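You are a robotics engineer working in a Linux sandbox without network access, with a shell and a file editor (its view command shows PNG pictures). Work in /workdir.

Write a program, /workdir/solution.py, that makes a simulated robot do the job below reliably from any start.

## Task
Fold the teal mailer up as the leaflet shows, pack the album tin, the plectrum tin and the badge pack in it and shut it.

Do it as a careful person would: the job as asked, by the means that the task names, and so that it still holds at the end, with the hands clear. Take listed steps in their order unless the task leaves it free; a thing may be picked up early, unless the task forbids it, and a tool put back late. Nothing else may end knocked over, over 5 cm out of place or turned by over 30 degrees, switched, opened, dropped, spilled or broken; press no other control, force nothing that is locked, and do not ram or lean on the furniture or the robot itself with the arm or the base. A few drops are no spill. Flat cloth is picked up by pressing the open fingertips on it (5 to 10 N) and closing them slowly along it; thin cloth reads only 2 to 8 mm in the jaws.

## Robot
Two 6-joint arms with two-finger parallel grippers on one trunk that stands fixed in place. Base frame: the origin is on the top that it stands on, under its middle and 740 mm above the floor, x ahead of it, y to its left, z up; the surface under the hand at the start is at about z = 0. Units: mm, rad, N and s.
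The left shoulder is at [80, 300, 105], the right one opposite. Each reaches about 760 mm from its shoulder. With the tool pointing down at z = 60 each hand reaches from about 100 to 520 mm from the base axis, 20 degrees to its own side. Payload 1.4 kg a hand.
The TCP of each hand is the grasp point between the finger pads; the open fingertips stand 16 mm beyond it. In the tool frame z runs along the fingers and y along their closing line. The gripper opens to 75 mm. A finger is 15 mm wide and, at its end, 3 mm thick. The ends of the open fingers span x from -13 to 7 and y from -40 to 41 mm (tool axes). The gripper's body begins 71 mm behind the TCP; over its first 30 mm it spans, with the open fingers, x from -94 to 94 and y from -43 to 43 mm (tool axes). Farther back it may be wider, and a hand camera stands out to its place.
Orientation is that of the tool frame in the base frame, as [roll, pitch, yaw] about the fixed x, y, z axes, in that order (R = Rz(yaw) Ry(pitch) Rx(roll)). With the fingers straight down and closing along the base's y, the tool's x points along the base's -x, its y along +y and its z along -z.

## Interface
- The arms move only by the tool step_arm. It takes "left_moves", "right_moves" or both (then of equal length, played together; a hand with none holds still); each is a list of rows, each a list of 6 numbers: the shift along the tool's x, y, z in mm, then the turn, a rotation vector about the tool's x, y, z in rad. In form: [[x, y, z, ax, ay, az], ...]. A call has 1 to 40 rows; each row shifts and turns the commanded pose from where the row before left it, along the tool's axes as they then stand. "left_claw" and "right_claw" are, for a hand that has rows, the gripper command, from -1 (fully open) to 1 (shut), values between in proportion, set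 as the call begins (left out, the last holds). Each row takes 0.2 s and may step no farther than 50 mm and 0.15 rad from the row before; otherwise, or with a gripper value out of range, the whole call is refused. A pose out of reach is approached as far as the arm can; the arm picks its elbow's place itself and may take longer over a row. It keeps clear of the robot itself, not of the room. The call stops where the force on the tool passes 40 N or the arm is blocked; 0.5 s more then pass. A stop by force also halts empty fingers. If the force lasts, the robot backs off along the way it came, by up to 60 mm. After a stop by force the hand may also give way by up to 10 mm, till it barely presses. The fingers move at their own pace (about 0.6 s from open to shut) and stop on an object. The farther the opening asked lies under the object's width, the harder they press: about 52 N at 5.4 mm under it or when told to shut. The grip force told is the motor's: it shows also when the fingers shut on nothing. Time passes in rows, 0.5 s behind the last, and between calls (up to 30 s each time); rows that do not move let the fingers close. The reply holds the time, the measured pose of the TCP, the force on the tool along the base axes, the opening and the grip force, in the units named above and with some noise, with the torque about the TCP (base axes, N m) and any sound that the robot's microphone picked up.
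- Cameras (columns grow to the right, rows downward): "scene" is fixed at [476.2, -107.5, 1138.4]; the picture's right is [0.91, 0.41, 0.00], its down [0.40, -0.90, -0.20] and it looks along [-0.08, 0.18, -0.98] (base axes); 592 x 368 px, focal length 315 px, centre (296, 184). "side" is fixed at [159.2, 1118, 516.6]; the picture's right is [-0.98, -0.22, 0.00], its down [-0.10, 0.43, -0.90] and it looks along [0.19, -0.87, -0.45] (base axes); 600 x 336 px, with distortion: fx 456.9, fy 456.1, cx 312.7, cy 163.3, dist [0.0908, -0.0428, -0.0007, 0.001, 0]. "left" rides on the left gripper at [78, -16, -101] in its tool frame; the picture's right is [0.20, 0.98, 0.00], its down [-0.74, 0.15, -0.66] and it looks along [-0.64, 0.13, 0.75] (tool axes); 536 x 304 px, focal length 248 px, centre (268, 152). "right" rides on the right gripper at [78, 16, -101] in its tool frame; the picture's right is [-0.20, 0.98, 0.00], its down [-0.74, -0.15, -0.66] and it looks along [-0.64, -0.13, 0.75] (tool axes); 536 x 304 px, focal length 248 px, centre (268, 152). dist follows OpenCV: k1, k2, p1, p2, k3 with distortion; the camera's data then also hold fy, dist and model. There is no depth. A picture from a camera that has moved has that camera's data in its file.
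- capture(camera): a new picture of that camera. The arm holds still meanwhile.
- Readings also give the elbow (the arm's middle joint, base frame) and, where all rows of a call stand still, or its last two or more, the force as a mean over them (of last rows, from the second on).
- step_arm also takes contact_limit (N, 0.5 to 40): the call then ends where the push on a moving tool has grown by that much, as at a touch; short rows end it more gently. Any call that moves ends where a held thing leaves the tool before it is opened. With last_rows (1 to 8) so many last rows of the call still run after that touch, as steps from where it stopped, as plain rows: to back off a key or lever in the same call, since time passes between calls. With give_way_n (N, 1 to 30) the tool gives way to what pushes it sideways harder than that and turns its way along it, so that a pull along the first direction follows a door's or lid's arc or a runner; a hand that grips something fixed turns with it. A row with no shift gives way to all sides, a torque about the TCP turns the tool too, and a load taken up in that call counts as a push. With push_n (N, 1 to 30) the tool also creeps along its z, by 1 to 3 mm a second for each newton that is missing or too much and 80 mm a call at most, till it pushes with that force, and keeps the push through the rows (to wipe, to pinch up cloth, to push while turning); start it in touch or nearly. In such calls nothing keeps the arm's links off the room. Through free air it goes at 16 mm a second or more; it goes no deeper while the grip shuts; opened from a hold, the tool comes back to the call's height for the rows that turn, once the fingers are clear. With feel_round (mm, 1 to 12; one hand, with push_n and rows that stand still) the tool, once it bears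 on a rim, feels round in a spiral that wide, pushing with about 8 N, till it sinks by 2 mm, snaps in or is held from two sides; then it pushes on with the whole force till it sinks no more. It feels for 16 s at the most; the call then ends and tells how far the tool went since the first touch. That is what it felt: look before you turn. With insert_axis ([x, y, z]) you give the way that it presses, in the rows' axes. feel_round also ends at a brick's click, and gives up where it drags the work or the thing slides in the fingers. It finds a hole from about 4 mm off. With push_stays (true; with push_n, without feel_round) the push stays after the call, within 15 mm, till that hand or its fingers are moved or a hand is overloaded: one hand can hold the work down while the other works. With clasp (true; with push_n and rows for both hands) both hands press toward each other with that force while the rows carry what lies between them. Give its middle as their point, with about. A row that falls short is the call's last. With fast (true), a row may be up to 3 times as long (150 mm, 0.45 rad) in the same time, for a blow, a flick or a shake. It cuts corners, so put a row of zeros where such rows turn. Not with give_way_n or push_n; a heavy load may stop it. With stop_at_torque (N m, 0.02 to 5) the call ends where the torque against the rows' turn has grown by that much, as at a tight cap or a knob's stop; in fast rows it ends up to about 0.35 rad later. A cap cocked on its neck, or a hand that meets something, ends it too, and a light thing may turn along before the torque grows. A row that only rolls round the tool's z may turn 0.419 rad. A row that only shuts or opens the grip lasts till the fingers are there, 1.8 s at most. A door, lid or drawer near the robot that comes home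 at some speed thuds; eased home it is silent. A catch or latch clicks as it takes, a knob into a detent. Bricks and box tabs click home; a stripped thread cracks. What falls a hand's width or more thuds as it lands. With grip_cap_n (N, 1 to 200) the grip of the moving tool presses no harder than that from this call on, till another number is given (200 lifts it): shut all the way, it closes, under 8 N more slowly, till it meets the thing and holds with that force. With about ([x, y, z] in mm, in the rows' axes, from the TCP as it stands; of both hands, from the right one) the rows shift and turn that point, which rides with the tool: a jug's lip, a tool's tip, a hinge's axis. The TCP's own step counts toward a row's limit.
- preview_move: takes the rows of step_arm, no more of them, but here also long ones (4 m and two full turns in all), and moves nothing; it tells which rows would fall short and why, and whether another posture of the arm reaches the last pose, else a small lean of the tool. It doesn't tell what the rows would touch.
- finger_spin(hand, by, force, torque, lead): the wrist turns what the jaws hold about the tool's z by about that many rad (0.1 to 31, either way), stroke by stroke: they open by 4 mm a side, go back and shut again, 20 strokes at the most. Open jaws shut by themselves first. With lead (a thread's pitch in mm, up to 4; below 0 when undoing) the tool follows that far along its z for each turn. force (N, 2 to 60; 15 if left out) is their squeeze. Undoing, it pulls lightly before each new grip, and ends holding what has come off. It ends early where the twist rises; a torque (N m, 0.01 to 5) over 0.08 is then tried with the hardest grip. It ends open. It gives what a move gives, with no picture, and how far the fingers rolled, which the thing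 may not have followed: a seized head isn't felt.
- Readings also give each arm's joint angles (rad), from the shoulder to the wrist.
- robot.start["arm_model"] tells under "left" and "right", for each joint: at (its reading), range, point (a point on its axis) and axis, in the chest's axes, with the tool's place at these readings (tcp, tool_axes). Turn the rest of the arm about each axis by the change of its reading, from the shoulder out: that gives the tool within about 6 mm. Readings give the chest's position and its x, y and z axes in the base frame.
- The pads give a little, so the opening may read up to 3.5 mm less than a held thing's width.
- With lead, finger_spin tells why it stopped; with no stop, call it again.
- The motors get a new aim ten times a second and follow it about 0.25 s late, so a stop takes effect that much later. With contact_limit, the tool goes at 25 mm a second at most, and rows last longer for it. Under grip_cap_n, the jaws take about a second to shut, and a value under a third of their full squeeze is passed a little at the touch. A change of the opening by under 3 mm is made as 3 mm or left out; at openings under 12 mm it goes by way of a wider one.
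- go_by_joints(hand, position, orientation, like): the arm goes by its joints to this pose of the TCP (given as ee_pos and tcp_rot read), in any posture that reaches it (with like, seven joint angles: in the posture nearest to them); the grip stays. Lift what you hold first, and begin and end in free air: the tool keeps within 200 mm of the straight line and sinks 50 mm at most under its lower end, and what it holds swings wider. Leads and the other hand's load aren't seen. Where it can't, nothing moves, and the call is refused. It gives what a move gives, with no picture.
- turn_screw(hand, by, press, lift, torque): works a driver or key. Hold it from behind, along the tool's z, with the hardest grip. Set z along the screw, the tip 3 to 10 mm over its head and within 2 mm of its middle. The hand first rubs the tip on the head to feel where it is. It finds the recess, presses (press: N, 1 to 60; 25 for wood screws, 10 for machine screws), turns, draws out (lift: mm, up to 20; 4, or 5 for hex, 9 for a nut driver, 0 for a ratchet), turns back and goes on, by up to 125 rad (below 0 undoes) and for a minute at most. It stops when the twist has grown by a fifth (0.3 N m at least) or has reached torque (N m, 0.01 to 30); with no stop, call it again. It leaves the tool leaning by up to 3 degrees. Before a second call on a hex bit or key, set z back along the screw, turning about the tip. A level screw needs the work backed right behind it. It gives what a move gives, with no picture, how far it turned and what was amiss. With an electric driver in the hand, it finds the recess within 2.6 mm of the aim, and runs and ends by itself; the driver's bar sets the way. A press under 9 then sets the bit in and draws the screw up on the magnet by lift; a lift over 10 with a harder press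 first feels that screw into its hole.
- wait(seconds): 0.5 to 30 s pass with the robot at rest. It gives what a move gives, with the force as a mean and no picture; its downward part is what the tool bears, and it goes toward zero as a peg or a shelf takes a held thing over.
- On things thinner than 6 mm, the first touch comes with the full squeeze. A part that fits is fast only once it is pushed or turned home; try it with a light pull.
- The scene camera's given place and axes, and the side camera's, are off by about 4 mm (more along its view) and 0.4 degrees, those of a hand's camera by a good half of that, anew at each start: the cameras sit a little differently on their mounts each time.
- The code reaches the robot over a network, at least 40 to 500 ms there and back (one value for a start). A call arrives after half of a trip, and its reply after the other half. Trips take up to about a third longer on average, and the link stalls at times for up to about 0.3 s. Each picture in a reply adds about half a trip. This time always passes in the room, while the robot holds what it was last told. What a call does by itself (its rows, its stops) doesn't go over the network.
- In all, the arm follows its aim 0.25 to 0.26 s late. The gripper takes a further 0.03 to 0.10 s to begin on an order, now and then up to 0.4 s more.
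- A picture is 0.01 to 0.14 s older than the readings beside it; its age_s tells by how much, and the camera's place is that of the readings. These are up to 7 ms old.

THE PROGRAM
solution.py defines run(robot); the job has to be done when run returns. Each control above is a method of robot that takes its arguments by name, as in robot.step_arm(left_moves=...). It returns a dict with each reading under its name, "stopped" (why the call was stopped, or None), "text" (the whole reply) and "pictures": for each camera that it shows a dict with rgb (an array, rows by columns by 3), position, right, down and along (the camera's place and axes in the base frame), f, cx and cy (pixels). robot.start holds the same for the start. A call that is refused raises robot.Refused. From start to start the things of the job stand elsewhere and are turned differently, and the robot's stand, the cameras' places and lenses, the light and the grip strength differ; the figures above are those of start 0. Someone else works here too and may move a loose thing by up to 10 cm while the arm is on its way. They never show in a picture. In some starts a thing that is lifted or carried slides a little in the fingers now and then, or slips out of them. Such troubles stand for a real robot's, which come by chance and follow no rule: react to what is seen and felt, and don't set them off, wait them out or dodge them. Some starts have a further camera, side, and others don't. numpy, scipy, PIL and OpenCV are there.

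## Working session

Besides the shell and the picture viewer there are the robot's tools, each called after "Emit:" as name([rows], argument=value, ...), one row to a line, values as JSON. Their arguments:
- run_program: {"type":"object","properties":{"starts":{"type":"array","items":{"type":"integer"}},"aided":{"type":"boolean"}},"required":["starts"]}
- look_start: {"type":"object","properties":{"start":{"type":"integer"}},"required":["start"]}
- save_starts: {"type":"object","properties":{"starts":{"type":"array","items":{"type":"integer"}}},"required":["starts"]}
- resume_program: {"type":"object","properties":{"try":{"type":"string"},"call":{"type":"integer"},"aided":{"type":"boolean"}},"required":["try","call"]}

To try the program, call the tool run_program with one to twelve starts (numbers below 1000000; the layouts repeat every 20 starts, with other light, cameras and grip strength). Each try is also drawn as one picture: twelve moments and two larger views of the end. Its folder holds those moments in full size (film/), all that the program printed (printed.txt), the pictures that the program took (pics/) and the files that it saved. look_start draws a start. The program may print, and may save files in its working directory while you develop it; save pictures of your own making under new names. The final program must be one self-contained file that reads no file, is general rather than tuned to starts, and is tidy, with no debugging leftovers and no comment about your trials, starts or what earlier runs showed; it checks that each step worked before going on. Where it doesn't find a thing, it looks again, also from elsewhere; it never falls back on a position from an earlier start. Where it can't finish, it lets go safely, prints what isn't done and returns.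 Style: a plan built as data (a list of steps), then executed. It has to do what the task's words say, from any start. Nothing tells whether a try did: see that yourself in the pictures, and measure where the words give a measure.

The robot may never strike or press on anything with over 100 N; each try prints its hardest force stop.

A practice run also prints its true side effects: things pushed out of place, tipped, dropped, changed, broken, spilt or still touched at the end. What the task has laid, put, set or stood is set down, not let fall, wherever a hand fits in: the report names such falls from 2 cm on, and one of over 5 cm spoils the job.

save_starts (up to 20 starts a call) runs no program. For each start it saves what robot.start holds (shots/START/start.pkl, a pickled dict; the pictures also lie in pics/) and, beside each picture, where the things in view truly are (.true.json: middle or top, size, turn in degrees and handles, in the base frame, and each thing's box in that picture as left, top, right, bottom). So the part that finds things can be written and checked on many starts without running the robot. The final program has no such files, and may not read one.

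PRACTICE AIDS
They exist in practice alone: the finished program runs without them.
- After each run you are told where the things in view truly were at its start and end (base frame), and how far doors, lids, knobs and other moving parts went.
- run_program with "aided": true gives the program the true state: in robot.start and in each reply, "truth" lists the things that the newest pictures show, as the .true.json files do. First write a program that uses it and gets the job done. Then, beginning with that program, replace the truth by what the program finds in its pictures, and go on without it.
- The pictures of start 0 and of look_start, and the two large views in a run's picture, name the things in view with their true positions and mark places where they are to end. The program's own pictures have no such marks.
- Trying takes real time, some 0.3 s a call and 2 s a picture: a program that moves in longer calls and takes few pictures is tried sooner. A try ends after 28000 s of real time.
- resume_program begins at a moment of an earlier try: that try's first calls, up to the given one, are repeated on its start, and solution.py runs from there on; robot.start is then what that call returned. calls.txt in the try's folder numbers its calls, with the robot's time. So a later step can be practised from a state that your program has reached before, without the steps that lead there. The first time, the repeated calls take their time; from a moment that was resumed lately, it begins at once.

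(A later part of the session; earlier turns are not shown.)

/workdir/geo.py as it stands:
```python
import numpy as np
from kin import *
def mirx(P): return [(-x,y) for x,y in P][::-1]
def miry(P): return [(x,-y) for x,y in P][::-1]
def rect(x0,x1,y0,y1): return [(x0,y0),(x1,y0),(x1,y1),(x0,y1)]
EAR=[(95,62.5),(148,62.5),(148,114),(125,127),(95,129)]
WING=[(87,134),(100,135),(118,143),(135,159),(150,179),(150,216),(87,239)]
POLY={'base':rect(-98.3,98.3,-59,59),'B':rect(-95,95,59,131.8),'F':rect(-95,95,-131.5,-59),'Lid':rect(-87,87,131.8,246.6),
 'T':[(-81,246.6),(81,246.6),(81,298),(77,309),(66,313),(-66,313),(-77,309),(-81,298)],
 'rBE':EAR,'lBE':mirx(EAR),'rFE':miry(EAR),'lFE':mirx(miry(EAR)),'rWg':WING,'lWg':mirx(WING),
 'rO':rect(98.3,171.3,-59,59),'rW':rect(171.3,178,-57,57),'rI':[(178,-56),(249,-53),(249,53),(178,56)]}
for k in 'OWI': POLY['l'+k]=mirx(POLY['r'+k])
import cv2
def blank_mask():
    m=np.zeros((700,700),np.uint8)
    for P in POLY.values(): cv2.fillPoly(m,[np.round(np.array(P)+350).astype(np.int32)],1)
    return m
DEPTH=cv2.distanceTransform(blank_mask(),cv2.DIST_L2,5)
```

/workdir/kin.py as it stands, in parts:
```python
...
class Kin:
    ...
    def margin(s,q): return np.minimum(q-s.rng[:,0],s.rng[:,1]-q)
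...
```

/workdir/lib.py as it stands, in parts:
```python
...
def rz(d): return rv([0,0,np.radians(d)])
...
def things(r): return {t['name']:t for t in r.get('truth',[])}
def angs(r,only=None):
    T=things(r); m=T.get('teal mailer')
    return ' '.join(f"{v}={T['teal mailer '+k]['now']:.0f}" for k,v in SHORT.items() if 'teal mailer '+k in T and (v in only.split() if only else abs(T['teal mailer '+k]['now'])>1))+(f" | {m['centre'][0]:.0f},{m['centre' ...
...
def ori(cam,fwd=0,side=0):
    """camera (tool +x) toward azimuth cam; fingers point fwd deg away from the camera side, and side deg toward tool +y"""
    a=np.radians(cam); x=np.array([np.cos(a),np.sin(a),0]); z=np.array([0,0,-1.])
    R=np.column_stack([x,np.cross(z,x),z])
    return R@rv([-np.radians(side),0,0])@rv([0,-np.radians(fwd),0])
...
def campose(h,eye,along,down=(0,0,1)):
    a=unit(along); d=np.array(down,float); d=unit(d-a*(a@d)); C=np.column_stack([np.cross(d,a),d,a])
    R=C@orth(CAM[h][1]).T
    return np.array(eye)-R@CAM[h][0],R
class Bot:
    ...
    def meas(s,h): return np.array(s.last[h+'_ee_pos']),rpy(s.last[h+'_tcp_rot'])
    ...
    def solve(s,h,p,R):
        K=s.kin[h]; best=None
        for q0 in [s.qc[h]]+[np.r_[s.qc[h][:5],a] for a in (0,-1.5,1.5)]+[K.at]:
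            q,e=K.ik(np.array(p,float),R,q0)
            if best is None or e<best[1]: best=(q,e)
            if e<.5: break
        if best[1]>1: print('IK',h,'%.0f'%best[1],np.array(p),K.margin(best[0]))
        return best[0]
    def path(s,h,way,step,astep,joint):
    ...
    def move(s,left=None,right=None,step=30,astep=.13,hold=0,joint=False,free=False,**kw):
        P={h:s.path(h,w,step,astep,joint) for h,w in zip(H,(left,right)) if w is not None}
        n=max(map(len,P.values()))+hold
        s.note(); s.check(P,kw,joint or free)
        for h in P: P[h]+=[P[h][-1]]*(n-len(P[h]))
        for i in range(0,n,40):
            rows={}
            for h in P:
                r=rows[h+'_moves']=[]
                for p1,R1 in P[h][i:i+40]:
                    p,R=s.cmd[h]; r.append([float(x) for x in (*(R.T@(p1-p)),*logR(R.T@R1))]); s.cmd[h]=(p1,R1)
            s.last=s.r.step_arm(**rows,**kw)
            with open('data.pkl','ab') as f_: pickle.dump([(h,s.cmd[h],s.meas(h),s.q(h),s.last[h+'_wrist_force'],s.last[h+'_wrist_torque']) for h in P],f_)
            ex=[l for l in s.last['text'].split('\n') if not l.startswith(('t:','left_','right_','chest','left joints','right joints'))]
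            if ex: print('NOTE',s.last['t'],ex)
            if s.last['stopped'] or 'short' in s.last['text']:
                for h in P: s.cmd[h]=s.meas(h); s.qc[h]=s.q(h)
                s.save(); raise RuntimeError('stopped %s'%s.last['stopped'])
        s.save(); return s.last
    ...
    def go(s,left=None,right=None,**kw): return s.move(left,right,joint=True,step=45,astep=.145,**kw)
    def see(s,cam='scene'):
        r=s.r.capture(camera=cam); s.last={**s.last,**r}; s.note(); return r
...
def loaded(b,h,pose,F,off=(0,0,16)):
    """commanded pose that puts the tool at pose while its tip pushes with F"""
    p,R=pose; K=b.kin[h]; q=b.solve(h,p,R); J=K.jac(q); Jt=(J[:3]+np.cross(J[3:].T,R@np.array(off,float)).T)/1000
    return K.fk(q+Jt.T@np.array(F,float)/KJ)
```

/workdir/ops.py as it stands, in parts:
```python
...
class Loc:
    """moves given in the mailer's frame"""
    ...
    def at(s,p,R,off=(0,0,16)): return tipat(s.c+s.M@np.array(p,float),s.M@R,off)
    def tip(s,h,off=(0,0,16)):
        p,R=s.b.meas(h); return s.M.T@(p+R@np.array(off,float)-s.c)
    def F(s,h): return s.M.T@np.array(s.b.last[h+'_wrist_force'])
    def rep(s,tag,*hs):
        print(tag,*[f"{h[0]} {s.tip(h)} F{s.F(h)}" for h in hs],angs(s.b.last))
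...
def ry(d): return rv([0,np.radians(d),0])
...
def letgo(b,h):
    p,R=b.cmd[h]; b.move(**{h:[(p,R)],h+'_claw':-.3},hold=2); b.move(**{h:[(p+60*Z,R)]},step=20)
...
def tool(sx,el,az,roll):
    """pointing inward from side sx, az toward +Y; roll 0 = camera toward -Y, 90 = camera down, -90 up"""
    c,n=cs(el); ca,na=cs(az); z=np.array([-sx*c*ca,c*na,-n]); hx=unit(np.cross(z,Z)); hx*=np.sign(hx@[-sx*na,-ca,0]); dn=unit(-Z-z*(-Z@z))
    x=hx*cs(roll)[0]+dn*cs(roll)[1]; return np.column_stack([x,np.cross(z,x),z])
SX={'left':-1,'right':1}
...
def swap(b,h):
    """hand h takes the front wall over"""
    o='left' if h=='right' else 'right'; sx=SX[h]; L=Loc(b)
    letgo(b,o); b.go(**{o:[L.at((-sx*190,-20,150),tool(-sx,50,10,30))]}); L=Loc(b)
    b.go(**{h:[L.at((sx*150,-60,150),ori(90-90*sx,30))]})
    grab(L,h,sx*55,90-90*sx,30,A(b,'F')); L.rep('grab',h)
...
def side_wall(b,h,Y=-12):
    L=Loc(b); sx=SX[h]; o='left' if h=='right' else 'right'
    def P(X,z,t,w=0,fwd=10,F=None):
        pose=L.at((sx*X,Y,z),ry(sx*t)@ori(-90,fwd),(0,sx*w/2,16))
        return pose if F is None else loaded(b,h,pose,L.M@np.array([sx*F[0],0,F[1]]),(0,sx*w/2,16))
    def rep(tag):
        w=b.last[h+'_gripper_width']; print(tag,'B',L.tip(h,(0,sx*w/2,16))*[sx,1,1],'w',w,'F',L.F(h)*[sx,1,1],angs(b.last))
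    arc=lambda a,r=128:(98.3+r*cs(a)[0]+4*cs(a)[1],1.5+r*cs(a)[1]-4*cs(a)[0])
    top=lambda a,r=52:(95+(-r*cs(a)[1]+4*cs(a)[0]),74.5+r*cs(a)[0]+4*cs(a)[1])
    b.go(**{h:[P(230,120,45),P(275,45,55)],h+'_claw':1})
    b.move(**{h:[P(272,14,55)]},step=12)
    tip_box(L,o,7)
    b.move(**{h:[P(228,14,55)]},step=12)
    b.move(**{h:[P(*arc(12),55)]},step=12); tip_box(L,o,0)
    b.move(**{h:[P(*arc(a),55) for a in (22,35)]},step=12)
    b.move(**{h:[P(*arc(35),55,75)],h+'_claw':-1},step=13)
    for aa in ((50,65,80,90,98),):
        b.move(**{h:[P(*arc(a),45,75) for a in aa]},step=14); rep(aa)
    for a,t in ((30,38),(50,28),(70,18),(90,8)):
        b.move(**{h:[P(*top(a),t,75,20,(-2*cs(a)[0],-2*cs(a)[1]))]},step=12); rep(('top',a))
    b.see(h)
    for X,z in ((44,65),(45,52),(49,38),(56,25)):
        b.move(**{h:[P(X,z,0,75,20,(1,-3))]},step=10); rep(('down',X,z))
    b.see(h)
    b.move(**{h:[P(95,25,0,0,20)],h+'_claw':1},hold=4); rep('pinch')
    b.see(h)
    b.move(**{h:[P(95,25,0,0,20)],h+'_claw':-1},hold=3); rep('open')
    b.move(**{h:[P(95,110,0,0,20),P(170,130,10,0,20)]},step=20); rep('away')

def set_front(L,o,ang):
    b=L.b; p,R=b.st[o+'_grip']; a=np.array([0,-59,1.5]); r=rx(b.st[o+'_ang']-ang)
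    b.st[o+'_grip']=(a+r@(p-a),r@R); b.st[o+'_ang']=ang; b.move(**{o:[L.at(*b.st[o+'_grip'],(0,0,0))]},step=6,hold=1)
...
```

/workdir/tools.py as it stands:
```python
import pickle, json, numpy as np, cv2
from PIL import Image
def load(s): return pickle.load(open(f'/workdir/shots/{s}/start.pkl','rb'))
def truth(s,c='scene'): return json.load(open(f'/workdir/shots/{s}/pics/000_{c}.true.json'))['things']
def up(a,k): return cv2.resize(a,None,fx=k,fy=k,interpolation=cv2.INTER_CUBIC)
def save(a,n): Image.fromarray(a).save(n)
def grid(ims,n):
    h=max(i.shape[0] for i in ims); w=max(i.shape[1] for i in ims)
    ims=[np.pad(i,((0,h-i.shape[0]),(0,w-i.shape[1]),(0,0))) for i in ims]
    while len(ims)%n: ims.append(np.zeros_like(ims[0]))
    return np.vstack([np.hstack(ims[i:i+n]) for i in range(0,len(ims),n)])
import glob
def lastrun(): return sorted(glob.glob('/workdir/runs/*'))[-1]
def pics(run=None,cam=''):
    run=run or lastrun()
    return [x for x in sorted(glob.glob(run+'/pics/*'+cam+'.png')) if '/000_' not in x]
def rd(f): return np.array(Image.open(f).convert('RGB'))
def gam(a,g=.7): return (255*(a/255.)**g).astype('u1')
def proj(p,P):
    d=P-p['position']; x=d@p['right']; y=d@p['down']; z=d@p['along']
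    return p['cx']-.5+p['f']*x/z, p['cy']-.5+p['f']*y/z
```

Emit:
resume_program(try="038_start0", call=200, aided=true)

```text
start 0: the program ran to its end; ended at 339 s after 27 calls; force stops 0; side effects: mo box front is still touched; picture: runs/039_start0/film.png
truly, at the start (base frame, mm): teal mailer middle [213.0, 84.0, 2.0], turned -88.0 degrees; album tin middle [390.0, -226.0, 8.0], turned -145.0 degrees; teal mailer inside top [217.0, 84.0, 3.0], turned -88.0 degrees; plectrum tin middle [542.0, -287.0, 8.0], turned -101.0 degrees; badge pack middle [487.0, -135.0, 8.0], turned 1.0 degrees; teal mailer left lid wing middle [398.0, 205.0, 2.0], turned to 0.0 degrees (shut 90.0, open 0.0); teal mailer left back ear middle [302.0, 209.0, 2.0], turned to 0.0 degrees (shut 90.0, open 0.0); teal mailer left inner wall middle [205.0, 298.0, 2.0], turned to 0.0 degrees (shut 90.0, open 0.0); teal mailer left wall top middle [206.0, 259.0, 2.0], turned to 0.0 degrees (shut 90.0, open 0.0); teal mailer lid middle [402.0, 91.0, 2.0], turned to -0.0 degrees (shut 90.0, open 0.0); teal mailer left outer wall middle [208.0, 219.0, 2.0], turned to -0.0 degrees (shut 90.0, open 0.0); teal mailer tuck flap middle [492.0, 94.0, 2.0], turned to -0.0 degrees (shut 90.0, open 0.0); teal mailer back wall middle [308.0, 87.0, 2.0], turned to -0.0 degrees (shut 90.0, open 0.0); teal mailer right inner wall middle [220.0, -130.0, 2.0], turned to 0.0 degrees (shut 90.0, open 0.0); teal mailer right lid wing middle [406.0, -23.0, 2.0], turned to 0.0 degrees (shut 90.0, open 0.0); teal mailer right wall top middle [219.0, -91.0, 2.0], turned to 0.0 degrees (shut 90.0, open 0.0)
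truly, at the end (base frame, mm): teal mailer middle [314.0, 2.0, 2.0], turned -86.0 degrees; album tin middle [231.0, -420.0, 8.0], turned -180.0 degrees; teal mailer inside top [318.0, 2.0, 3.0], turned -86.0 degrees; plectrum tin middle [437.0, -417.0, 8.0], turned -177.0 degrees; badge pack middle [333.0, -421.0, 8.0], turned 0.0 degrees; teal mailer left front ear middle [274.0, 100.0, 38.0], turned to 78.3 degrees (shut 90.0, open 0.0); teal mailer front wall middle [255.0, -2.0, 38.0], turned to 88.7 degrees (shut 90.0, open 0.0); teal mailer left back ear middle [342.0, 101.0, 38.0], turned to 86.0 degrees (shut 90.0, open 0.0); teal mailer left outer wall middle [305.0, 137.0, 2.0], turned to 0.3 degrees (shut 90.0, open 0.0); teal mailer right wall top middle [321.0, -93.0, 76.0], turned to 78.1 degrees (shut 90.0, open 0.0); teal mailer right lid wing middle [387.0, -107.0, 132.0], turned to 1.3 degrees (shut 90.0, open 0.0); teal mailer left wall top middle [302.0, 176.0, 2.0], turned to 0.7 degrees (shut 90.0, open 0.0); teal mailer right outer wall middle [322.0, -96.0, 38.0], turned to 89.7 degrees (shut 90.0, open 0.0); teal mailer right inner wall middle [321.0, -89.0, 40.0], turned to 101.2 degrees (shut 90.0, open 0.0); teal mailer back wall middle [375.0, 6.0, 38.0], turned to 87.0 degrees (shut 90.0, open 0.0); teal mailer right back ear middle [356.0, -90.0, 38.0], turned to 89.5 degrees (shut 90.0, open 0.0)
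truly, parts that move: teal mailer left lid wing turns from 90 (shut) to 0 (open) degrees: 0 at the start, 0 to 0.3 on the way, 0.3 at the end; teal mailer left back ear turns from 90 (shut) to 0 (open) degrees: 0 at the start, -26.5 to 169.7 on the way, 86 at the end; teal mailer left inner wall turns from 90 (shut) to 0 (open) degrees: 0 at the start, 0 to 0 on the way, -0 at the end; teal mailer left wall top turns from 90 (shut) to 0 (open) degrees: 0 at the start, 0 to 1.1 on the way, 0.7 at the end; teal mailer lid turns from 90 (shut) to 0 (open) degrees: -0 at the start, -0 to 0.9 on the way, 0.9 at the end; teal mailer left outer wall turns from 90 (shut) to 0 (open) degrees: -0 at the start, -0.5 to 5.5 on the way, 0.3 at the end; teal mailer tuck flap turns from 90 (shut) to 0 (open) degrees: -0 at the start, -0 to 12.9 on the way, 12.9 at the end; teal mailer back wall turns from 90 (shut) to 0 (open) degrees: -0 at the start, -0 to 94.1 on the way, 87 at the end
(50, 65, 80, 90, 98) B [ 86.8  -9.2 126.9] w 74.8 F [2.7 1.8 0.9] B=87 F=90 lBE=86 lFE=78 rBE=90 rO=89 rW=7 rI=6 rWg=1 | 313,1,2 -86 t0
('top', 30) B [ 72.8  -8.9 122.2] w 74.8 F [2.  5.4 2.9] B=87 F=90 lBE=86 lFE=78 rBE=90 rO=90 rW=15 rI=13 rWg=1 | 313,3,2 -86 t0
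('top', 50) B [ 58.9  -9.9 111.1] w 74.8 F [ 2.3 -2.3  1.4] B=87 F=90 lBE=86 lFE=78 rBE=90 rO=90 rW=33 rI=14 rWg=1 | 313,3,2 -86 t0
('top', 70) B [ 48.2 -10.3  96.2] w 74.8 F [ 1.3 -3.4  1.3] B=87 F=90 lBE=86 lFE=78 rBE=90 rO=90 rW=54 rI=14 rWg=1 | 313,3,2 -86 t0
('top', 90) B [ 44.1 -10.   77.9] w 74.8 F [ 1.7 -0.1  0.6] B=87 F=90 lBE=86 lFE=78 rBE=90 rO=90 rW=76 rI=13 rWg=1 | 313,3,2 -86 t0
('down', 44, 65) B [ 49.8 -10.3  63.1] w 74.8 F [ 3.4 -2.4  1. ] B=87 F=90 lBE=86 lFE=78 rBE=89 rFE=89 rO=87 rW=93 rI=16 rWg=1 | 313,3,2 -86 t0
('down', 45, 52) B [ 51.1 -10.5  56. ] w 74.8 F [-0.4  1.1  5.1] B=87 F=90 lBE=86 lFE=78 rBE=89 rFE=89 rO=87 rW=90 rI=28 rWg=1 | 313,3,2 -86 t0
('down', 49, 38) B [ 53.9 -11.7  39.1] w 75.0 F [-0.1 -0.5  2.6] B=87 F=90 lBE=86 lFE=78 rBE=89 rFE=89 rO=89 rW=98 rI=36 rWg=1 | 313,3,2 -86 t0
('down', 56, 25) B [ 59.1 -14.   24.3] w 74.8 F [-2.1  0.1  2.4] B=87 F=90 lBE=86 lFE=78 rBE=90 rFE=90 rO=89 rW=98 rI=49 rWg=1 | 313,2,2 -86 t0
pinch B [ 91.2 -12.   25.4] w 8.7 F [-0.9  0.5  0.3] B=87 F=88 lBE=86 lFE=78 rBE=90 rFE=90 rO=90 rW=73 rI=107 rWg=1 | 314,2,2 -86 t0
open B [ 58.  -11.7  25.5] w 75.0 F [ 1.3 -0.6 -0.2] B=87 F=89 lBE=86 lFE=78 rBE=90 rFE=90 rO=90 rW=78 rI=102 rWg=1 | 314,2,2 -86 t0
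away B [132.9  -8.6 134.3] w 75.0 F [-2.5  4.8  3.1] B=87 F=89 lBE=86 lFE=78 rBE=90 rFE=90 rO=90 rW=78 rI=101 rWg=1 | 314,2,2 -86 t0
B=87 F=89 lBE=86 lFE=78 rFE=90 rO=90 rW=78 rI=101 rWg=1 | 314,2,2 -86 t0
```

```bash
cd /workdir; grep -i -n "note\|click" runs/039_start0/printed.txt; cat runs/039_start0/calls.txt | tail -28; ls runs/039_start0/pics; python -c "
from tools import *
P=pics('/workdir/runs/039_start0'); print(P)
ims=[up(gam(rd(f))[::-1,::-1].copy() if 'right' in f or 'left' in f else gam(rd(f)),1.4) for f in P if 'scene' not in f]
save(grid(ims,2),'tmp/a.png')"
```

```text
200 311.3 s capture
201 311.4 s capture
202 311.5 s capture
203 313.2 s step_arm
204 314.3 s step_arm
205 315.5 s step_arm
206 316.9 s step_arm
207 317.6 s step_arm
208 318.8 s step_arm
209 320.4 s step_arm
210 321.5 s step_arm
211 324.7 s step_arm
212 325.7 s step_arm
213 326.6 s step_arm
214 327.6 s step_arm
215 328.6 s step_arm
216 328.6 s capture
217 329.6 s step_arm
218 330.6 s step_arm
219 331.6 s step_arm
220 332.6 s step_arm
221 332.6 s capture
222 334.2 s step_arm
223 334.3 s capture
224 336.1 s step_arm
225 338.7 s step_arm
226 338.7 s capture
227 338.8 s capture
246_scene.json
246_scene.png
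247_scene.json
247_scene.png
248_scene.json
248_scene.png
263_right.json
263_right.png
268_right.json
268_right.png
270_right.json
270_right.png
273_side.json
273_side.png
274_scene.json
274_scene.png
['/workdir/runs/039_start0/pics/246_scene.png', '/workdir/runs/039_start0/pics/247_scene.png', '/workdir/runs/039_start0/pics/248_scene.png', '/workdir/runs/039_start0/pics/263_right.png', '/workdir/runs/039_start0/pics/268_right.png', '/workdir/runs/039_start0/pics/270_right.png', '/workdir/runs/039_start0/pics/273_side.png', '/workdir/runs/039_start0/pics/274_scene.png']
```

View /workdir/tmp/a.png

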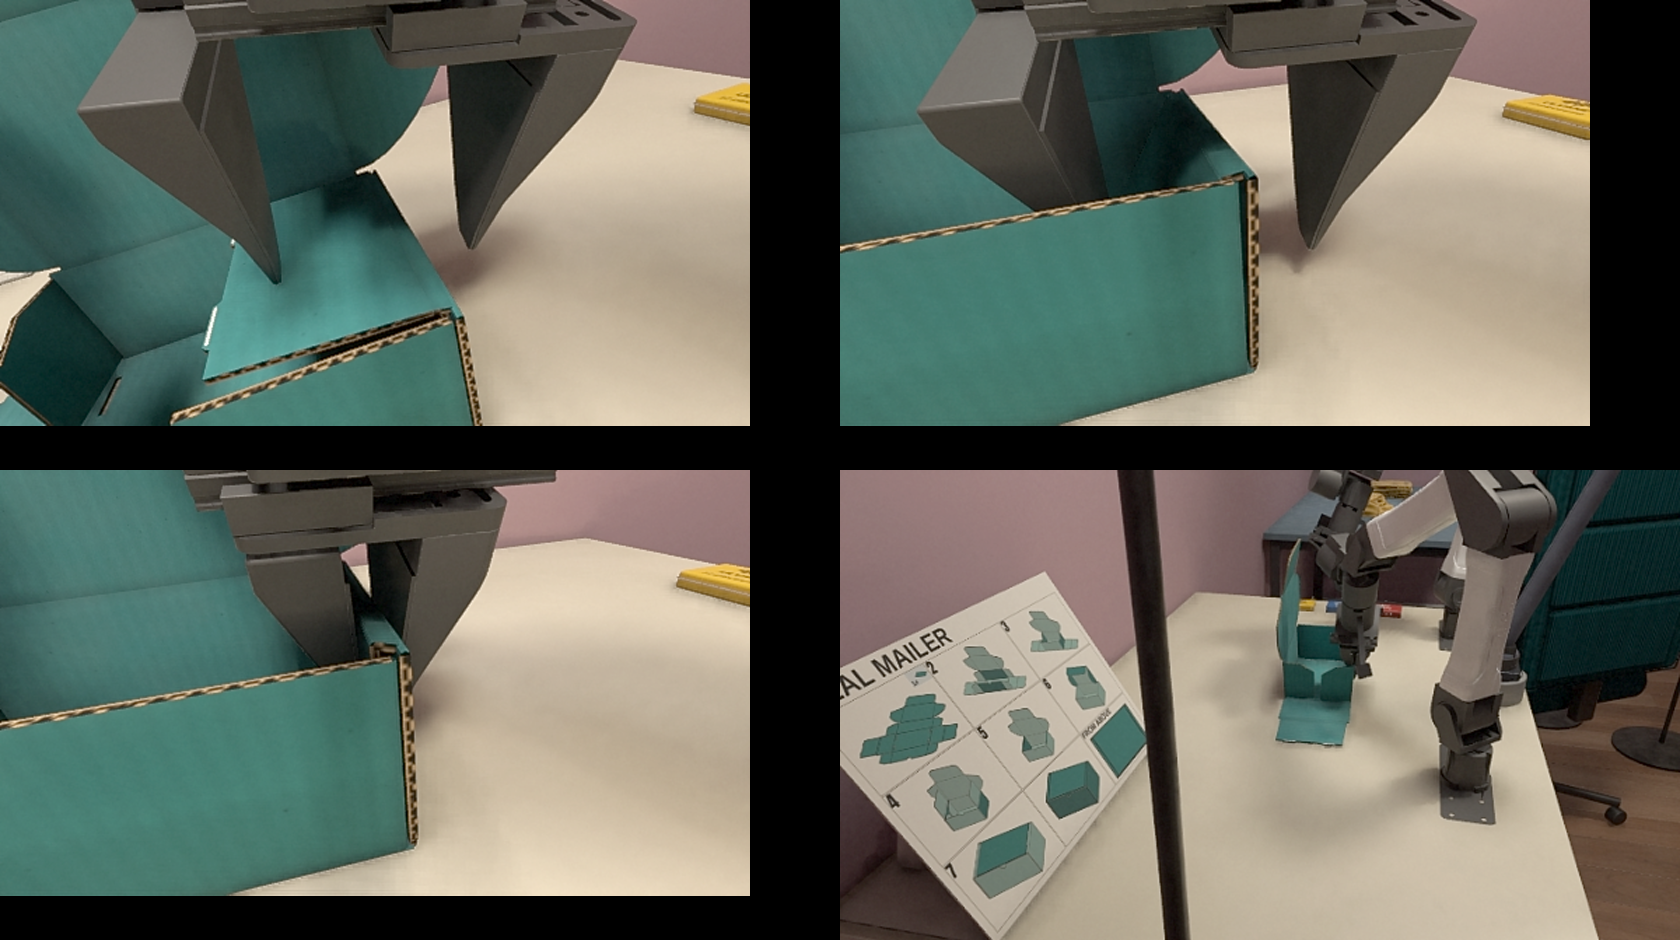

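```bash
cd /workdir; cat > solution.py <<'E'
import sys
sys.path.insert(0,'/workdir')
from ops import *
def run(robot):
    b=Bot(robot,'039'); L=Loc(b); h='right'
    R=ori(-90,20)@rz(0); R=tool(1,60,0,0)
    b.go(right=[L.at((94,-5,110),R)],right_claw=1)
    b.move(right=[L.at((94,-5,80),R)],step=10)
    for n in (3,8,14,20):
        b.move(right=[loaded(b,h,L.at((94,-5,77),R),-n*Z)],step=5,hold=1); L.rep(n,h)
    print(b.last['text']); print([k for k in b.last])
    b.move(right=[L.at((94,-5,110),R)],step=10); L.rep('up',h)
    print(things(b.last)['teal mailer right inner wall']); print(things(b.last)['teal mailer'])
    b.go(right=[campose(h,L.c+L.M@[-10,-10,190],L.M@[.5,0,-1],L.M@[0,1,0])]); b.see('right')
E
```

```text
(no output)
```

Emit:
resume_program(try="039_start0", call=227, aided=true)

```text
start 0: the program ran to its end; ended at 352 s after 10 calls; force stops 0; side effects: mo box front is still touched; mo box lid is still touched; mo box flap is still touched; picture: runs/040_start0/film.png
truly, at the start (base frame, mm): teal mailer middle [213.0, 84.0, 2.0], turned -88.0 degrees; album tin middle [390.0, -226.0, 8.0], turned -145.0 degrees; teal mailer inside top [217.0, 84.0, 3.0], turned -88.0 degrees; plectrum tin middle [542.0, -287.0, 8.0], turned -101.0 degrees; badge pack middle [487.0, -135.0, 8.0], turned 1.0 degrees; teal mailer left lid wing middle [398.0, 205.0, 2.0], turned to 0.0 degrees (shut 90.0, open 0.0); teal mailer left back ear middle [302.0, 209.0, 2.0], turned to 0.0 degrees (shut 90.0, open 0.0); teal mailer left inner wall middle [205.0, 298.0, 2.0], turned to 0.0 degrees (shut 90.0, open 0.0); teal mailer left wall top middle [206.0, 259.0, 2.0], turned to 0.0 degrees (shut 90.0, open 0.0); teal mailer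 lid middle [402.0, 91.0, 2.0], turned to -0.0 degrees (shut 90.0, open 0.0); teal mailer left outer wall middle [208.0, 219.0, 2.0], turned to -0.0 degrees (shut 90.0, open 0.0); teal mailer tuck flap middle [492.0, 94.0, 2.0], turned to -0.0 degrees (shut 90.0, open 0.0); teal mailer back wall middle [308.0, 87.0, 2.0], turned to -0.0 degrees (shut 90.0, open 0.0); teal mailer right inner wall middle [220.0, -130.0, 2.0], turned to 0.0 degrees (shut 90.0, open 0.0); teal mailer right lid wing middle [406.0, -23.0, 2.0], turned to 0.0 degrees (shut 90.0, open 0.0); teal mailer right wall top middle [219.0, -91.0, 2.0], turned to 0.0 degrees (shut 90.0, open 0.0)
truly, at the end (base frame, mm): teal mailer middle [344.0, 44.0, 2.0], turned -64.0 degrees; album tin middle [231.0, -420.0, 8.0], turned -180.0 degrees; teal mailer inside top [348.0, 46.0, 4.0], turned -64.0 degrees; plectrum tin middle [437.0, -417.0, 8.0], turned -177.0 degrees; badge pack middle [333.0, -421.0, 8.0], turned 0.0 degrees; teal mailer left front ear middle [270.0, 120.0, 38.0], turned to 78.2 degrees (shut 90.0, open 0.0); teal mailer right lid wing middle [487.0, -13.0, 120.0], turned to -1.5 degrees (shut 90.0, open 0.0); teal mailer front wall middle [291.0, 18.0, 39.0], turned to 88.5 degrees (shut 90.0, open 0.0); teal mailer lid middle [437.0, 89.0, 120.0], turned to -27.7 degrees (shut 90.0, open 0.0); teal mailer right back ear middle [420.0, -25.0, 40.0], turned to 90.0 degrees (shut 90.0, open 0.0); teal mailer right wall top middle [387.0, -41.0, 76.0], turned to 78.4 degrees (shut 90.0, open 0.0); teal mailer left back ear middle [336.0, 148.0, 40.0], turned to 85.9 degrees (shut 90.0, open 0.0); teal mailer left outer wall middle [285.0, 166.0, 2.0], turned to 0.2 degrees (shut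 90.0, open 0.0); teal mailer back wall middle [402.0, 72.0, 38.0], turned to 82.6 degrees (shut 90.0, open 0.0); teal mailer right inner wall middle [385.0, -38.0, 41.0], turned to 100.9 degrees (shut 90.0, open 0.0); teal mailer right outer wall middle [388.0, -44.0, 39.0], turned to 89.7 degrees (shut 90.0, open 0.0)
truly, parts that move: teal mailer left lid wing turns from 90 (shut) to 0 (open) degrees: 0 at the start, 0 to 0.3 on the way, 0.3 at the end; teal mailer left back ear turns from 90 (shut) to 0 (open) degrees: 0 at the start, 0 to 86.1 on the way, 85.9 at the end; teal mailer left inner wall turns from 90 (shut) to 0 (open) degrees: 0 at the start, 0 to 0 on the way, -0 at the end; teal mailer left wall top turns from 90 (shut) to 0 (open) degrees: 0 at the start, 0 to 0.8 on the way, 0.7 at the end; teal mailer lid turns from 90 (shut) to 0 (open) degrees: -0 at the start, -27.7 to 0.9 on the way, -27.7 at the end; teal mailer left outer wall turns from 90 (shut) to 0 (open) degrees: -0 at the start, -0 to 5.5 on the way, 0.2 at the end; teal mailer tuck flap turns from 90 (shut) to 0 (open) degrees: -0 at the start, -0 to -0 on the way, -0 at the end; teal mailer back wall turns from 90 (shut) to 0 (open) degrees: -0 at the start, -0 to 92.3 on the way, 82.6 at the end
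  CLOSE right (3, 'rWg', 3, 4) t 338.8
3 r [95.6 22.1 90.7] F[1.6 1.7 7.5] F=89 Lid=-8 lBE=86 lFE=78 rBE=90 rFE=90 rO=90 rW=78 rI=101 rWg=-10 | 314,2,2 -85 t0
8 r [105.6  -2.1  61.4] F[ 1.2 -0.7  2.4] F=89 lBE=86 lFE=78 rBE=90 rFE=90 rO=90 rW=78 rI=101 rWg=-7 | 314,3,2 -85 t0
14 r [117.7  -8.6  45.8] F[ 0.6 -1.2  2.2] F=89 lBE=86 lFE=78 rBE=90 rFE=90 rO=90 rW=78 rI=101 rWg=-9 | 315,3,2 -85 t0
20 r [131.5 -15.7  30.3] F[-0.  -0.2  1.4] F=89 lBE=86 lFE=78 rBE=90 rFE=90 rO=90 rW=78 rI=101 rWg=-5 | 315,3,2 -85 t1
t: 347.6
left_ee_pos: [247.0, 52.6, 60.8]
left_tcp_rot: [3.063, 0.522, 1.585]
left_wrist_force: [-1.5, 1.7, -0.8]
left_wrist_torque: [0.08, -0.05, 0.06]
left_gripper_width: 2.3
left_gripper_force: 52.2
left_joint angles: [0.864, -0.101, 0.0, 2.215, 0.564, 1.311, -0.609]
left_elbow: [56.0, 304.9, 367.9]
right_ee_pos: [308.7, -135.3, 45.5]
right_tcp_rot: [2.82, -0.056, -3.072]
right_wrist_force: [-0.2, 0.0, 1.4]
right_wrist_torque: [0.05, 0.02, 0.02]
right_gripper_width: 0.0
right_gripper_force: 39.5
right_joint angles: [0.363, 0.253, 0.0, 1.906, 0.941, 1.248, 0.309]
right_elbow: [141.0, -268.9, 361.1]
right joints allow a turn about the tool's z of: [1.745, -2.443]
chest position: [-0.0, -0.1, 105.0]
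chest axes: [[1.0, 0.0, 0.0], [0.0, 1.0, 0.0], [0.0, 0.0, 1.0]]
['stopped', 'text', 't', 'left_ee_pos', 'left_tcp_rot', 'left_wrist_force', 'left_wrist_torque', 'left_gripper_width', 'left_gripper_force', 'left_joint angles', 'left_elbow', 'right_ee_pos', 'right_tcp_rot', 'right_wrist_force', 'right_wrist_torque', 'right_gripper_width', 'right_gripper_force', 'right_joint angles', 'right_elbow', "right joints allow a turn about the tool's z of", 'chest position', 'chest axes', 'truth', 'pictures']
up r [ 97.6  -4.6 100. ] F[ 0.7 -0.6 -2.6] F=88 lBE=86 lFE=78 rBE=90 rFE=90 rO=90 rW=78 rI=101 rWg=-4 | 315,3,2 -85 t1
{'name': 'teal mailer right inner wall', 'centre': [324.0, -88.0, 41.0], 'handles': [[324.0, -88.0, 12.0]], 'moves': 'turns', 'axis': [-1.0, -0.09, 0.01], 'pivot': [324.0, -89.0, 77.0], 'now': 100.8, 'shut_open': [90.0, 0.0]}
{'name': 'teal mailer', 'centre': [315.0, 3.0, 2.0], 'size': [196.0, 118.0, 3.0], 'yaw': -85.0, 'tilt': 1, 'foot_top_z': [0.0, 4.0]}
IK right 184 [301.  -46.6  75.2] [2.3 0.8 0.2 0.  1.4 1.5]
  CLOSE right (-56, 'Lid', 2, 6) t 350.2
```

```bash
cd /workdir; python - <<'E'
import re
s=open('lib.py').read()
s=s.replace("if best[1]>1: print('IK',h,'%.0f'%best[1],np.array(p),K.margin(best[0]))","if best[1]>1: print('IK',h,'%.0f'%best[1],np.array(p),K.margin(best[0]))\n        if best[1]>25: raise RuntimeError('unreachable')")
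s=s.replace("if ex: print('NOTE'","if 'click' in s.last['text'] or 'sound' in s.last['text']: print('SOUND',s.last['t'])\n            if ex: print('NOTE'")
open('lib.py','w').write(s)
E
cat > solution.py <<'E'
import sys
sys.path.insert(0,'/workdir')
from ops import *
def run(robot):
    b=Bot(robot,'039'); b.st.pop('box'); L=Loc(b); h='right'; sx=1; Y=-12
    def P(X,z,t,w=0,fwd=20,F=None):
        pose=L.at((sx*X,Y,z),ry(sx*t)@ori(-90,fwd),(0,sx*w/2,16))
        return pose if F is None else loaded(b,h,pose,L.M@np.array([sx*F[0],0,F[1]]),(0,sx*w/2,16))
    def rep(tag):
        w=b.last[h+'_gripper_width']; print(tag,'B',L.tip(h,(0,sx*w/2,16))*[sx,1,1],'w',w,b.last[h+'_gripper_force'],'F',L.F(h)*[sx,1,1],angs(b.last,'B F rO rW rI'))
    for w in (50,35,25,18,13):
        b.move(right=[P(95,30,0)],right_claw=1-w/37.5,hold=2); rep(w)
    b.move(right=[P(95,30,0)],right_claw=1,grip_cap_n=8,hold=5); rep('cap8')
    for n in (8,16,24):
        b.move(right=[P(95,25,0,F=(0,-n))],step=5,hold=1); rep(n)
    b.move(right=[P(95,20,0)],right_claw=1,grip_cap_n=20,hold=5); rep('cap20')
    b.move(right=[P(95,15,0,F=(0,-28))],step=5,hold=1); rep(28)
    b.move(right=[P(95,20,0)],right_claw=-1,hold=5); rep('open')
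    b.move(right=[P(95,110,0),P(120,130,10)],step=20); rep('away')
E
```

```text
(no output)
```

Emit:
resume_program(try="039_start0", call=221, aided=true)

```text
start 0: the program crashed; ended at 339 s after 6 calls; force stops 0; side effects: mo box front is still touched; picture: runs/041_start0/film.png
truly, at the start (base frame, mm): teal mailer middle [213.0, 84.0, 2.0], turned -88.0 degrees; album tin middle [390.0, -226.0, 8.0], turned -145.0 degrees; teal mailer inside top [217.0, 84.0, 3.0], turned -88.0 degrees; plectrum tin middle [542.0, -287.0, 8.0], turned -101.0 degrees; badge pack middle [487.0, -135.0, 8.0], turned 1.0 degrees; teal mailer left lid wing middle [398.0, 205.0, 2.0], turned to 0.0 degrees (shut 90.0, open 0.0); teal mailer left back ear middle [302.0, 209.0, 2.0], turned to 0.0 degrees (shut 90.0, open 0.0); teal mailer left inner wall middle [205.0, 298.0, 2.0], turned to 0.0 degrees (shut 90.0, open 0.0); teal mailer left wall top middle [206.0, 259.0, 2.0], turned to 0.0 degrees (shut 90.0, open 0.0); teal mailer lid middle [402.0, 91.0, 2.0], turned to -0.0 degrees (shut 90.0, open 0.0); teal mailer left outer wall middle [208.0, 219.0, 2.0], turned to -0.0 degrees (shut 90.0, open 0.0); teal mailer tuck flap middle [492.0, 94.0, 2.0], turned to -0.0 degrees (shut 90.0, open 0.0); teal mailer back wall middle [308.0, 87.0, 2.0], turned to -0.0 degrees (shut 90.0, open 0.0); teal mailer right inner wall middle [220.0, -130.0, 2.0], turned to 0.0 degrees (shut 90.0, open 0.0); teal mailer right lid wing middle [406.0, -23.0, 2.0], turned to 0.0 degrees (shut 90.0, open 0.0); teal mailer right wall top middle [219.0, -91.0, 2.0], turned to 0.0 degrees (shut 90.0, open 0.0)
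truly, at the end (base frame, mm): teal mailer middle [313.0, 3.0, 2.0], turned -85.0 degrees; album tin middle [231.0, -420.0, 8.0], turned -180.0 degrees; teal mailer inside top [317.0, 3.0, 3.0], turned -85.0 degrees; plectrum tin middle [437.0, -417.0, 8.0], turned -177.0 degrees; badge pack middle [333.0, -421.0, 8.0], turned 0.0 degrees; teal mailer right front ear middle [288.0, -95.0, 37.0], turned to 89.6 degrees (shut 90.0, open 0.0); teal mailer right inner wall middle [320.0, -87.0, 41.0], turned to 106.9 degrees (shut 90.0, open 0.0); teal mailer right outer wall middle [321.0, -95.0, 38.0], turned to 89.8 degrees (shut 90.0, open 0.0); teal mailer right wall top middle [321.0, -92.0, 76.0], turned to 69.6 degrees (shut 90.0, open 0.0); teal mailer left front ear middle [272.0, 100.0, 37.0], turned to 78.4 degrees (shut 90.0, open 0.0); teal mailer right back ear middle [355.0, -89.0, 38.0], turned to 89.5 degrees (shut 90.0, open 0.0); teal mailer front wall middle [254.0, -2.0, 38.0], turned to 89.4 degrees (shut 90.0, open 0.0); teal mailer left back ear middle [340.0, 102.0, 38.0], turned to 86.1 degrees (shut 90.0, open 0.0); teal mailer left outer wall middle [302.0, 137.0, 2.0], turned to 0.4 degrees (shut 90.0, open 0.0); teal mailer right lid wing middle [386.0, -106.0, 132.0], turned to 1.3 degrees (shut 90.0, open 0.0); teal mailer back wall middle [374.0, 8.0, 38.0], turned to 87.2 degrees (shut 90.0, open 0.0)
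truly, parts that move: teal mailer left lid wing turns from 90 (shut) to 0 (open) degrees: 0 at the start, 0 to 0.3 on the way, 0.3 at the end; teal mailer left back ear turns from 90 (shut) to 0 (open) degrees: 0 at the start, 0 to 86.1 on the way, 86.1 at the end; teal mailer left inner wall turns from 90 (shut) to 0 (open) degrees: 0 at the start, 0 to 0 on the way, -0 at the end; teal mailer left wall top turns from 90 (shut) to 0 (open) degrees: 0 at the start, 0 to 0.8 on the way, 0.8 at the end; teal mailer lid turns from 90 (shut) to 0 (open) degrees: -0 at the start, -0 to 0.9 on the way, 0.9 at the end; teal mailer left outer wall turns from 90 (shut) to 0 (open) degrees: -0 at the start, -0 to 5.5 on the way, 0.4 at the end; teal mailer tuck flap turns from 90 (shut) to 0 (open) degrees: -0 at the start, -0 to -0 on the way, -0 at the end; teal mailer back wall turns from 90 (shut) to 0 (open) degrees: -0 at the start, -0 to 92.3 on the way, 87.2 at the end
50 B [ 65.9 -14.9  29.1] w 49.9 0.1 F [ 0.2 -2.8 -0.8] B=87 F=90 rO=89 rW=97 rI=50 | 312,1,2 -86 t0
35 B [ 72.  -14.   29.2] w 35.0 1.0 F [-1.3 -2.2  0.7] B=87 F=90 rO=89 rW=98 rI=55 | 312,1,2 -86 t0
25 B [ 81.  -12.8  29.1] w 24.8 0.8 F [-0.1 -2.1  0. ] B=87 F=89 rO=89 rW=87 rI=77 | 313,2,2 -85 t0
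18 B [ 83.2 -12.9  29.1] w 19.8 20.7 F [ 2.5 -1.5  0.5] B=87 F=89 rO=89 rW=86 rI=81 | 313,2,2 -85 t0
NOTE 339.1 ['stopped in row 2 (right hand): the held thing left the tool; the commanded pose is now the measured one']
Traceback (most recent call last):
  File "solution.py", line 12, in run
    b.move(right=[P(95,30,0)],right_claw=1-w/37.5,hold=2); rep(w)
    ~~~~~~^^^^^^^^^^^^^^^^^^^^^^^^^^^^^^^^^^^^^^^^^^^^^^^
  File "/workdir/lib.py", line 94, in move
    s.save(); raise RuntimeError('stopped %s'%s.last['stopped'])
              ^^^^^^^^^^^^^^^^^^^^^^^^^^^^^^^^^^^^^^^^^^^^^^^^^^
RuntimeError: stopped stopped in row 2 (right hand): the held thing left the tool; the commanded pose is now the measured one
```

```bash
cd /workdir; python - <<'E'
s=open('lib.py').read()
s=s.replace("""            if s.last['stopped'] or 'short' in s.last['text']:""","""            if s.last['stopped'] and 'held thing' in s.last['stopped']:
                want={h:P[h][-1] for h in P}
                for h in P: s.cmd[h]=s.meas(h)
                return s.move(**{h:[want[h]] for h in P},step=step,hold=hold,**kw)
            if s.last['stopped'] or 'short' in s.last['text']:""")
open('lib.py','w').write(s)
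s=open('solution.py').read()
s=s.replace("""    for w in (50,35,25,18,13):
        b.move(right=[P(95,30,0)],right_claw=1-w/37.5,hold=2); rep(w)
""","""    b.move(right=[P(95,30,0)],right_claw=1,hold=4); rep('full')
    b.move(right=[P(95,30,0)],right_claw=.6,hold=4); rep('ease')
""")
open('solution.py','w').write(s)
E
```

```text
(no output)
```

Emit:
resume_program(try="039_start0", call=221, aided=true)

```text
start 0: the program crashed; ended at 351 s after 10 calls; force stops 1, the hardest at 40 N; side effects: mo box is still touched; mo box front is still touched; mo box right inner is still touched; picture: runs/042_start0/film.png
truly, at the start (base frame, mm): teal mailer middle [213.0, 84.0, 2.0], turned -88.0 degrees; album tin middle [390.0, -226.0, 8.0], turned -145.0 degrees; teal mailer inside top [217.0, 84.0, 3.0], turned -88.0 degrees; plectrum tin middle [542.0, -287.0, 8.0], turned -101.0 degrees; badge pack middle [487.0, -135.0, 8.0], turned 1.0 degrees; teal mailer left lid wing middle [398.0, 205.0, 2.0], turned to 0.0 degrees (shut 90.0, open 0.0); teal mailer left back ear middle [302.0, 209.0, 2.0], turned to 0.0 degrees (shut 90.0, open 0.0); teal mailer left inner wall middle [205.0, 298.0, 2.0], turned to 0.0 degrees (shut 90.0, open 0.0); teal mailer left wall top middle [206.0, 259.0, 2.0], turned to 0.0 degrees (shut 90.0, open 0.0); teal mailer lid middle [402.0, 91.0, 2.0], turned to -0.0 degrees (shut 90.0, open 0.0); teal mailer left outer wall middle [208.0, 219.0, 2.0], turned to -0.0 degrees (shut 90.0, open 0.0); teal mailer tuck flap middle [492.0, 94.0, 2.0], turned to -0.0 degrees (shut 90.0, open 0.0); teal mailer back wall middle [308.0, 87.0, 2.0], turned to -0.0 degrees (shut 90.0, open 0.0); teal mailer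 right inner wall middle [220.0, -130.0, 2.0], turned to 0.0 degrees (shut 90.0, open 0.0); teal mailer right lid wing middle [406.0, -23.0, 2.0], turned to 0.0 degrees (shut 90.0, open 0.0); teal mailer right wall top middle [219.0, -91.0, 2.0], turned to 0.0 degrees (shut 90.0, open 0.0)
truly, at the end (base frame, mm): teal mailer middle [313.0, 3.0, 2.0], turned -86.0 degrees; album tin middle [231.0, -420.0, 8.0], turned -180.0 degrees; teal mailer inside top [317.0, 3.0, 3.0], turned -86.0 degrees; plectrum tin middle [437.0, -417.0, 8.0], turned -177.0 degrees; badge pack middle [333.0, -421.0, 8.0], turned 0.0 degrees; teal mailer right front ear middle [287.0, -95.0, 37.0], turned to 89.5 degrees (shut 90.0, open 0.0); teal mailer right outer wall middle [321.0, -96.0, 38.0], turned to 89.7 degrees (shut 90.0, open 0.0); teal mailer right inner wall middle [320.0, -89.0, 40.0], turned to 98.9 degrees (shut 90.0, open 0.0); teal mailer left front ear middle [273.0, 100.0, 38.0], turned to 78.3 degrees (shut 90.0, open 0.0); teal mailer right wall top middle [320.0, -93.0, 75.0], turned to 80.5 degrees (shut 90.0, open 0.0); teal mailer front wall middle [254.0, -2.0, 38.0], turned to 89.2 degrees (shut 90.0, open 0.0); teal mailer left back ear middle [340.0, 102.0, 38.0], turned to 86.0 degrees (shut 90.0, open 0.0); teal mailer left outer wall middle [304.0, 137.0, 3.0], turned to 0.5 degrees (shut 90.0, open 0.0); teal mailer left wall top middle [301.0, 177.0, 3.0], turned to 0.7 degrees (shut 90.0, open 0.0); teal mailer back wall middle [374.0, 7.0, 39.0], turned to 87.8 degrees (shut 90.0, open 0.0); teal mailer right lid wing middle [384.0, -107.0, 132.0], turned to 1.3 degrees (shut 90.0, open 0.0)
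truly, parts that move: teal mailer left lid wing turns from 90 (shut) to 0 (open) degrees: 0 at the start, 0 to 0 on the way, 0 at the end; teal mailer left back ear turns from 90 (shut) to 0 (open) degrees: 0 at the start, 0 to 86.1 on the way, 86 at the end; teal mailer left inner wall turns from 90 (shut) to 0 (open) degrees: 0 at the start, 0 to 0 on the way, 0 at the end; teal mailer left wall top turns from 90 (shut) to 0 (open) degrees: 0 at the start, 0 to 0.8 on the way, 0.7 at the end; teal mailer lid turns from 90 (shut) to 0 (open) degrees: -0 at the start, -0 to -0 on the way, -0 at the end; teal mailer left outer wall turns from 90 (shut) to 0 (open) degrees: -0 at the start, -0 to 0.6 on the way, 0.5 at the end; teal mailer tuck flap turns from 90 (shut) to 0 (open) degrees: -0 at the start, -0 to -0 on the way, -0 at the end; teal mailer back wall turns from 90 (shut) to 0 (open) degrees: -0 at the start, -0 to 87.8 on the way, 87.8 at the end
full B [ 93.6 -15.3  28.2] w 8.5 51.3 F [ 0.9 -1.2  0.3] B=87 F=89 rO=90 rW=73 rI=108 | 313,3,2 -86 t0
ease B [ 90.6 -15.1  28.3] w 14.5 0.0 F [-0.1 -2.4 -0.3] B=87 F=89 rO=90 rW=78 rI=102 | 313,3,2 -86 t0
cap8 B [ 93.5 -15.1  28.2] w 9.0 19.6 F [ 0.3 -1.6  0. ] B=87 F=89 rO=90 rW=79 rI=102 | 313,3,2 -86 t0
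8 B [ 93.6 -15.9  27. ] w 9.0 20.2 F [-0.7  0.  10. ] B=87 F=89 rO=90 rW=79 rI=101 | 313,3,2 -86 t0
16 B [ 94.1 -16.7  26.3] w 9.0 20.0 F [-1.4 -0.2 17. ] B=87 F=89 rO=90 rW=80 rI=100 | 313,3,2 -86 t0
SOUND 343.8
NOTE 343.8 ['heard: click, click']
24 B [ 95.9 -19.6  21.2] w 9.0 20.8 F [ 0.5 -0.8 22.2] B=88 F=89 rO=90 rW=80 rI=100 | 313,3,2 -86 t0
cap20 B [ 93.4 -15.1  26.7] w 9.0 19.9 F [-0.  -2.   6.8] B=88 F=89 rO=90 rW=80 rI=100 | 313,3,2 -86 t0
28 B [ 96.7 -20.6   9.8] w 9.2 20.5 F [-2.  -0.6 24.9] B=88 F=89 rO=90 rW=80 rI=100 | 313,3,2 -86 t0
NOTE 351.1 ['stops so far: 1, the hardest at 40 N', 'stopped in row 2 (right hand): the force on the tool passed its limit at 40 N (the readings are from after the stop); the commanded pose is now the measured one']
Traceback (most recent call last):
  File "solution.py", line 18, in run
    b.move(right=[P(95,20,0)],right_claw=-1,hold=5); rep('open')
    ~~~~~~^^^^^^^^^^^^^^^^^^^^^^^^^^^^^^^^^^^^^^^^^
  File "/workdir/lib.py", line 98, in move
    s.save(); raise RuntimeError('stopped %s'%s.last['stopped'])
              ^^^^^^^^^^^^^^^^^^^^^^^^^^^^^^^^^^^^^^^^^^^^^^^^^^
RuntimeError: stopped stopped in row 2 (right hand): the force on the tool passed its limit at 40 N (the readings are from after the stop); the commanded pose is now the measured one
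```

```bash
cd /workdir
python - <<'E'
s=open('ops.py').read()
i=s.index("    b.see(h)\n    b.move(**{h:[P(95,25,0,0,20)],h+'_claw':1},hold=4)"); j=s.index("def set_front")
s=s[:i]+'''    latch(L,h,Y)
def latch(L,h,Y=-12):
    b=L.b; sx=SX[h]
    def P(X,z,t=0,F=None):
        pose=L.at((sx*X,Y,z),ry(sx*t)@ori(-90,20))
        return pose if F is None else loaded(b,h,pose,-F*Z)
    def rep(tag): print(tag,L.tip(h)*[sx,1,1],'w',b.last[h+'_gripper_width'],b.last[h+'_gripper_force'],'F',L.F(h)*[sx,1,1],angs(b.last,'B F %sO %sW %sI'%((h[0],)*3)))
    n=0
    for k in range(3):
        b.move(**{h:[P(95,32)],h+'_claw':1},grip_cap_n=200 if k==0 else 35,hold=4); rep('full'); n+=b.last['text'].count('click')
        b.move(**{h:[P(95,32)],h+'_claw':.6},hold=3); n+=b.last['text'].count('click')
        if n>=2: break
        b.move(**{h:[P(95,32)],h+'_claw':1},grip_cap_n=8,hold=5); rep('light'); n+=b.last['text'].count('click')
        for F in (16,24,28):
            if n>=2: break
            b.move(**{h:[P(95,27,0,F)]},step=5,hold=1); rep(F); n+=b.last['text'].count('click')
        b.move(**{h:[P(95,30)]},step=10)
        if n>=2: break
    b.move(**{h:[P(95,32)],h+'_claw':0},grip_cap_n=200,hold=3); rep('open')
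    b.move(**{h:[P(95,100),P(150,130,10)]},step=20); rep('away')
'''+s[j:]
open('ops.py','w').write(s)
E
cat > solution.py <<'E'
import sys
sys.path.insert(0,'/workdir')
from ops import *
def run(robot):
    b=Bot(robot,'039'); L=Loc(b)
    latch(L,'right')
    swap(b,'right'); L=Loc(b); print(angs(b.last))
    side_wall(b,'left'); print(angs(b.see())); b.see('side')
    letgo(b,'right'); print(angs(b.see()))
E
```

```text
(no output)
```

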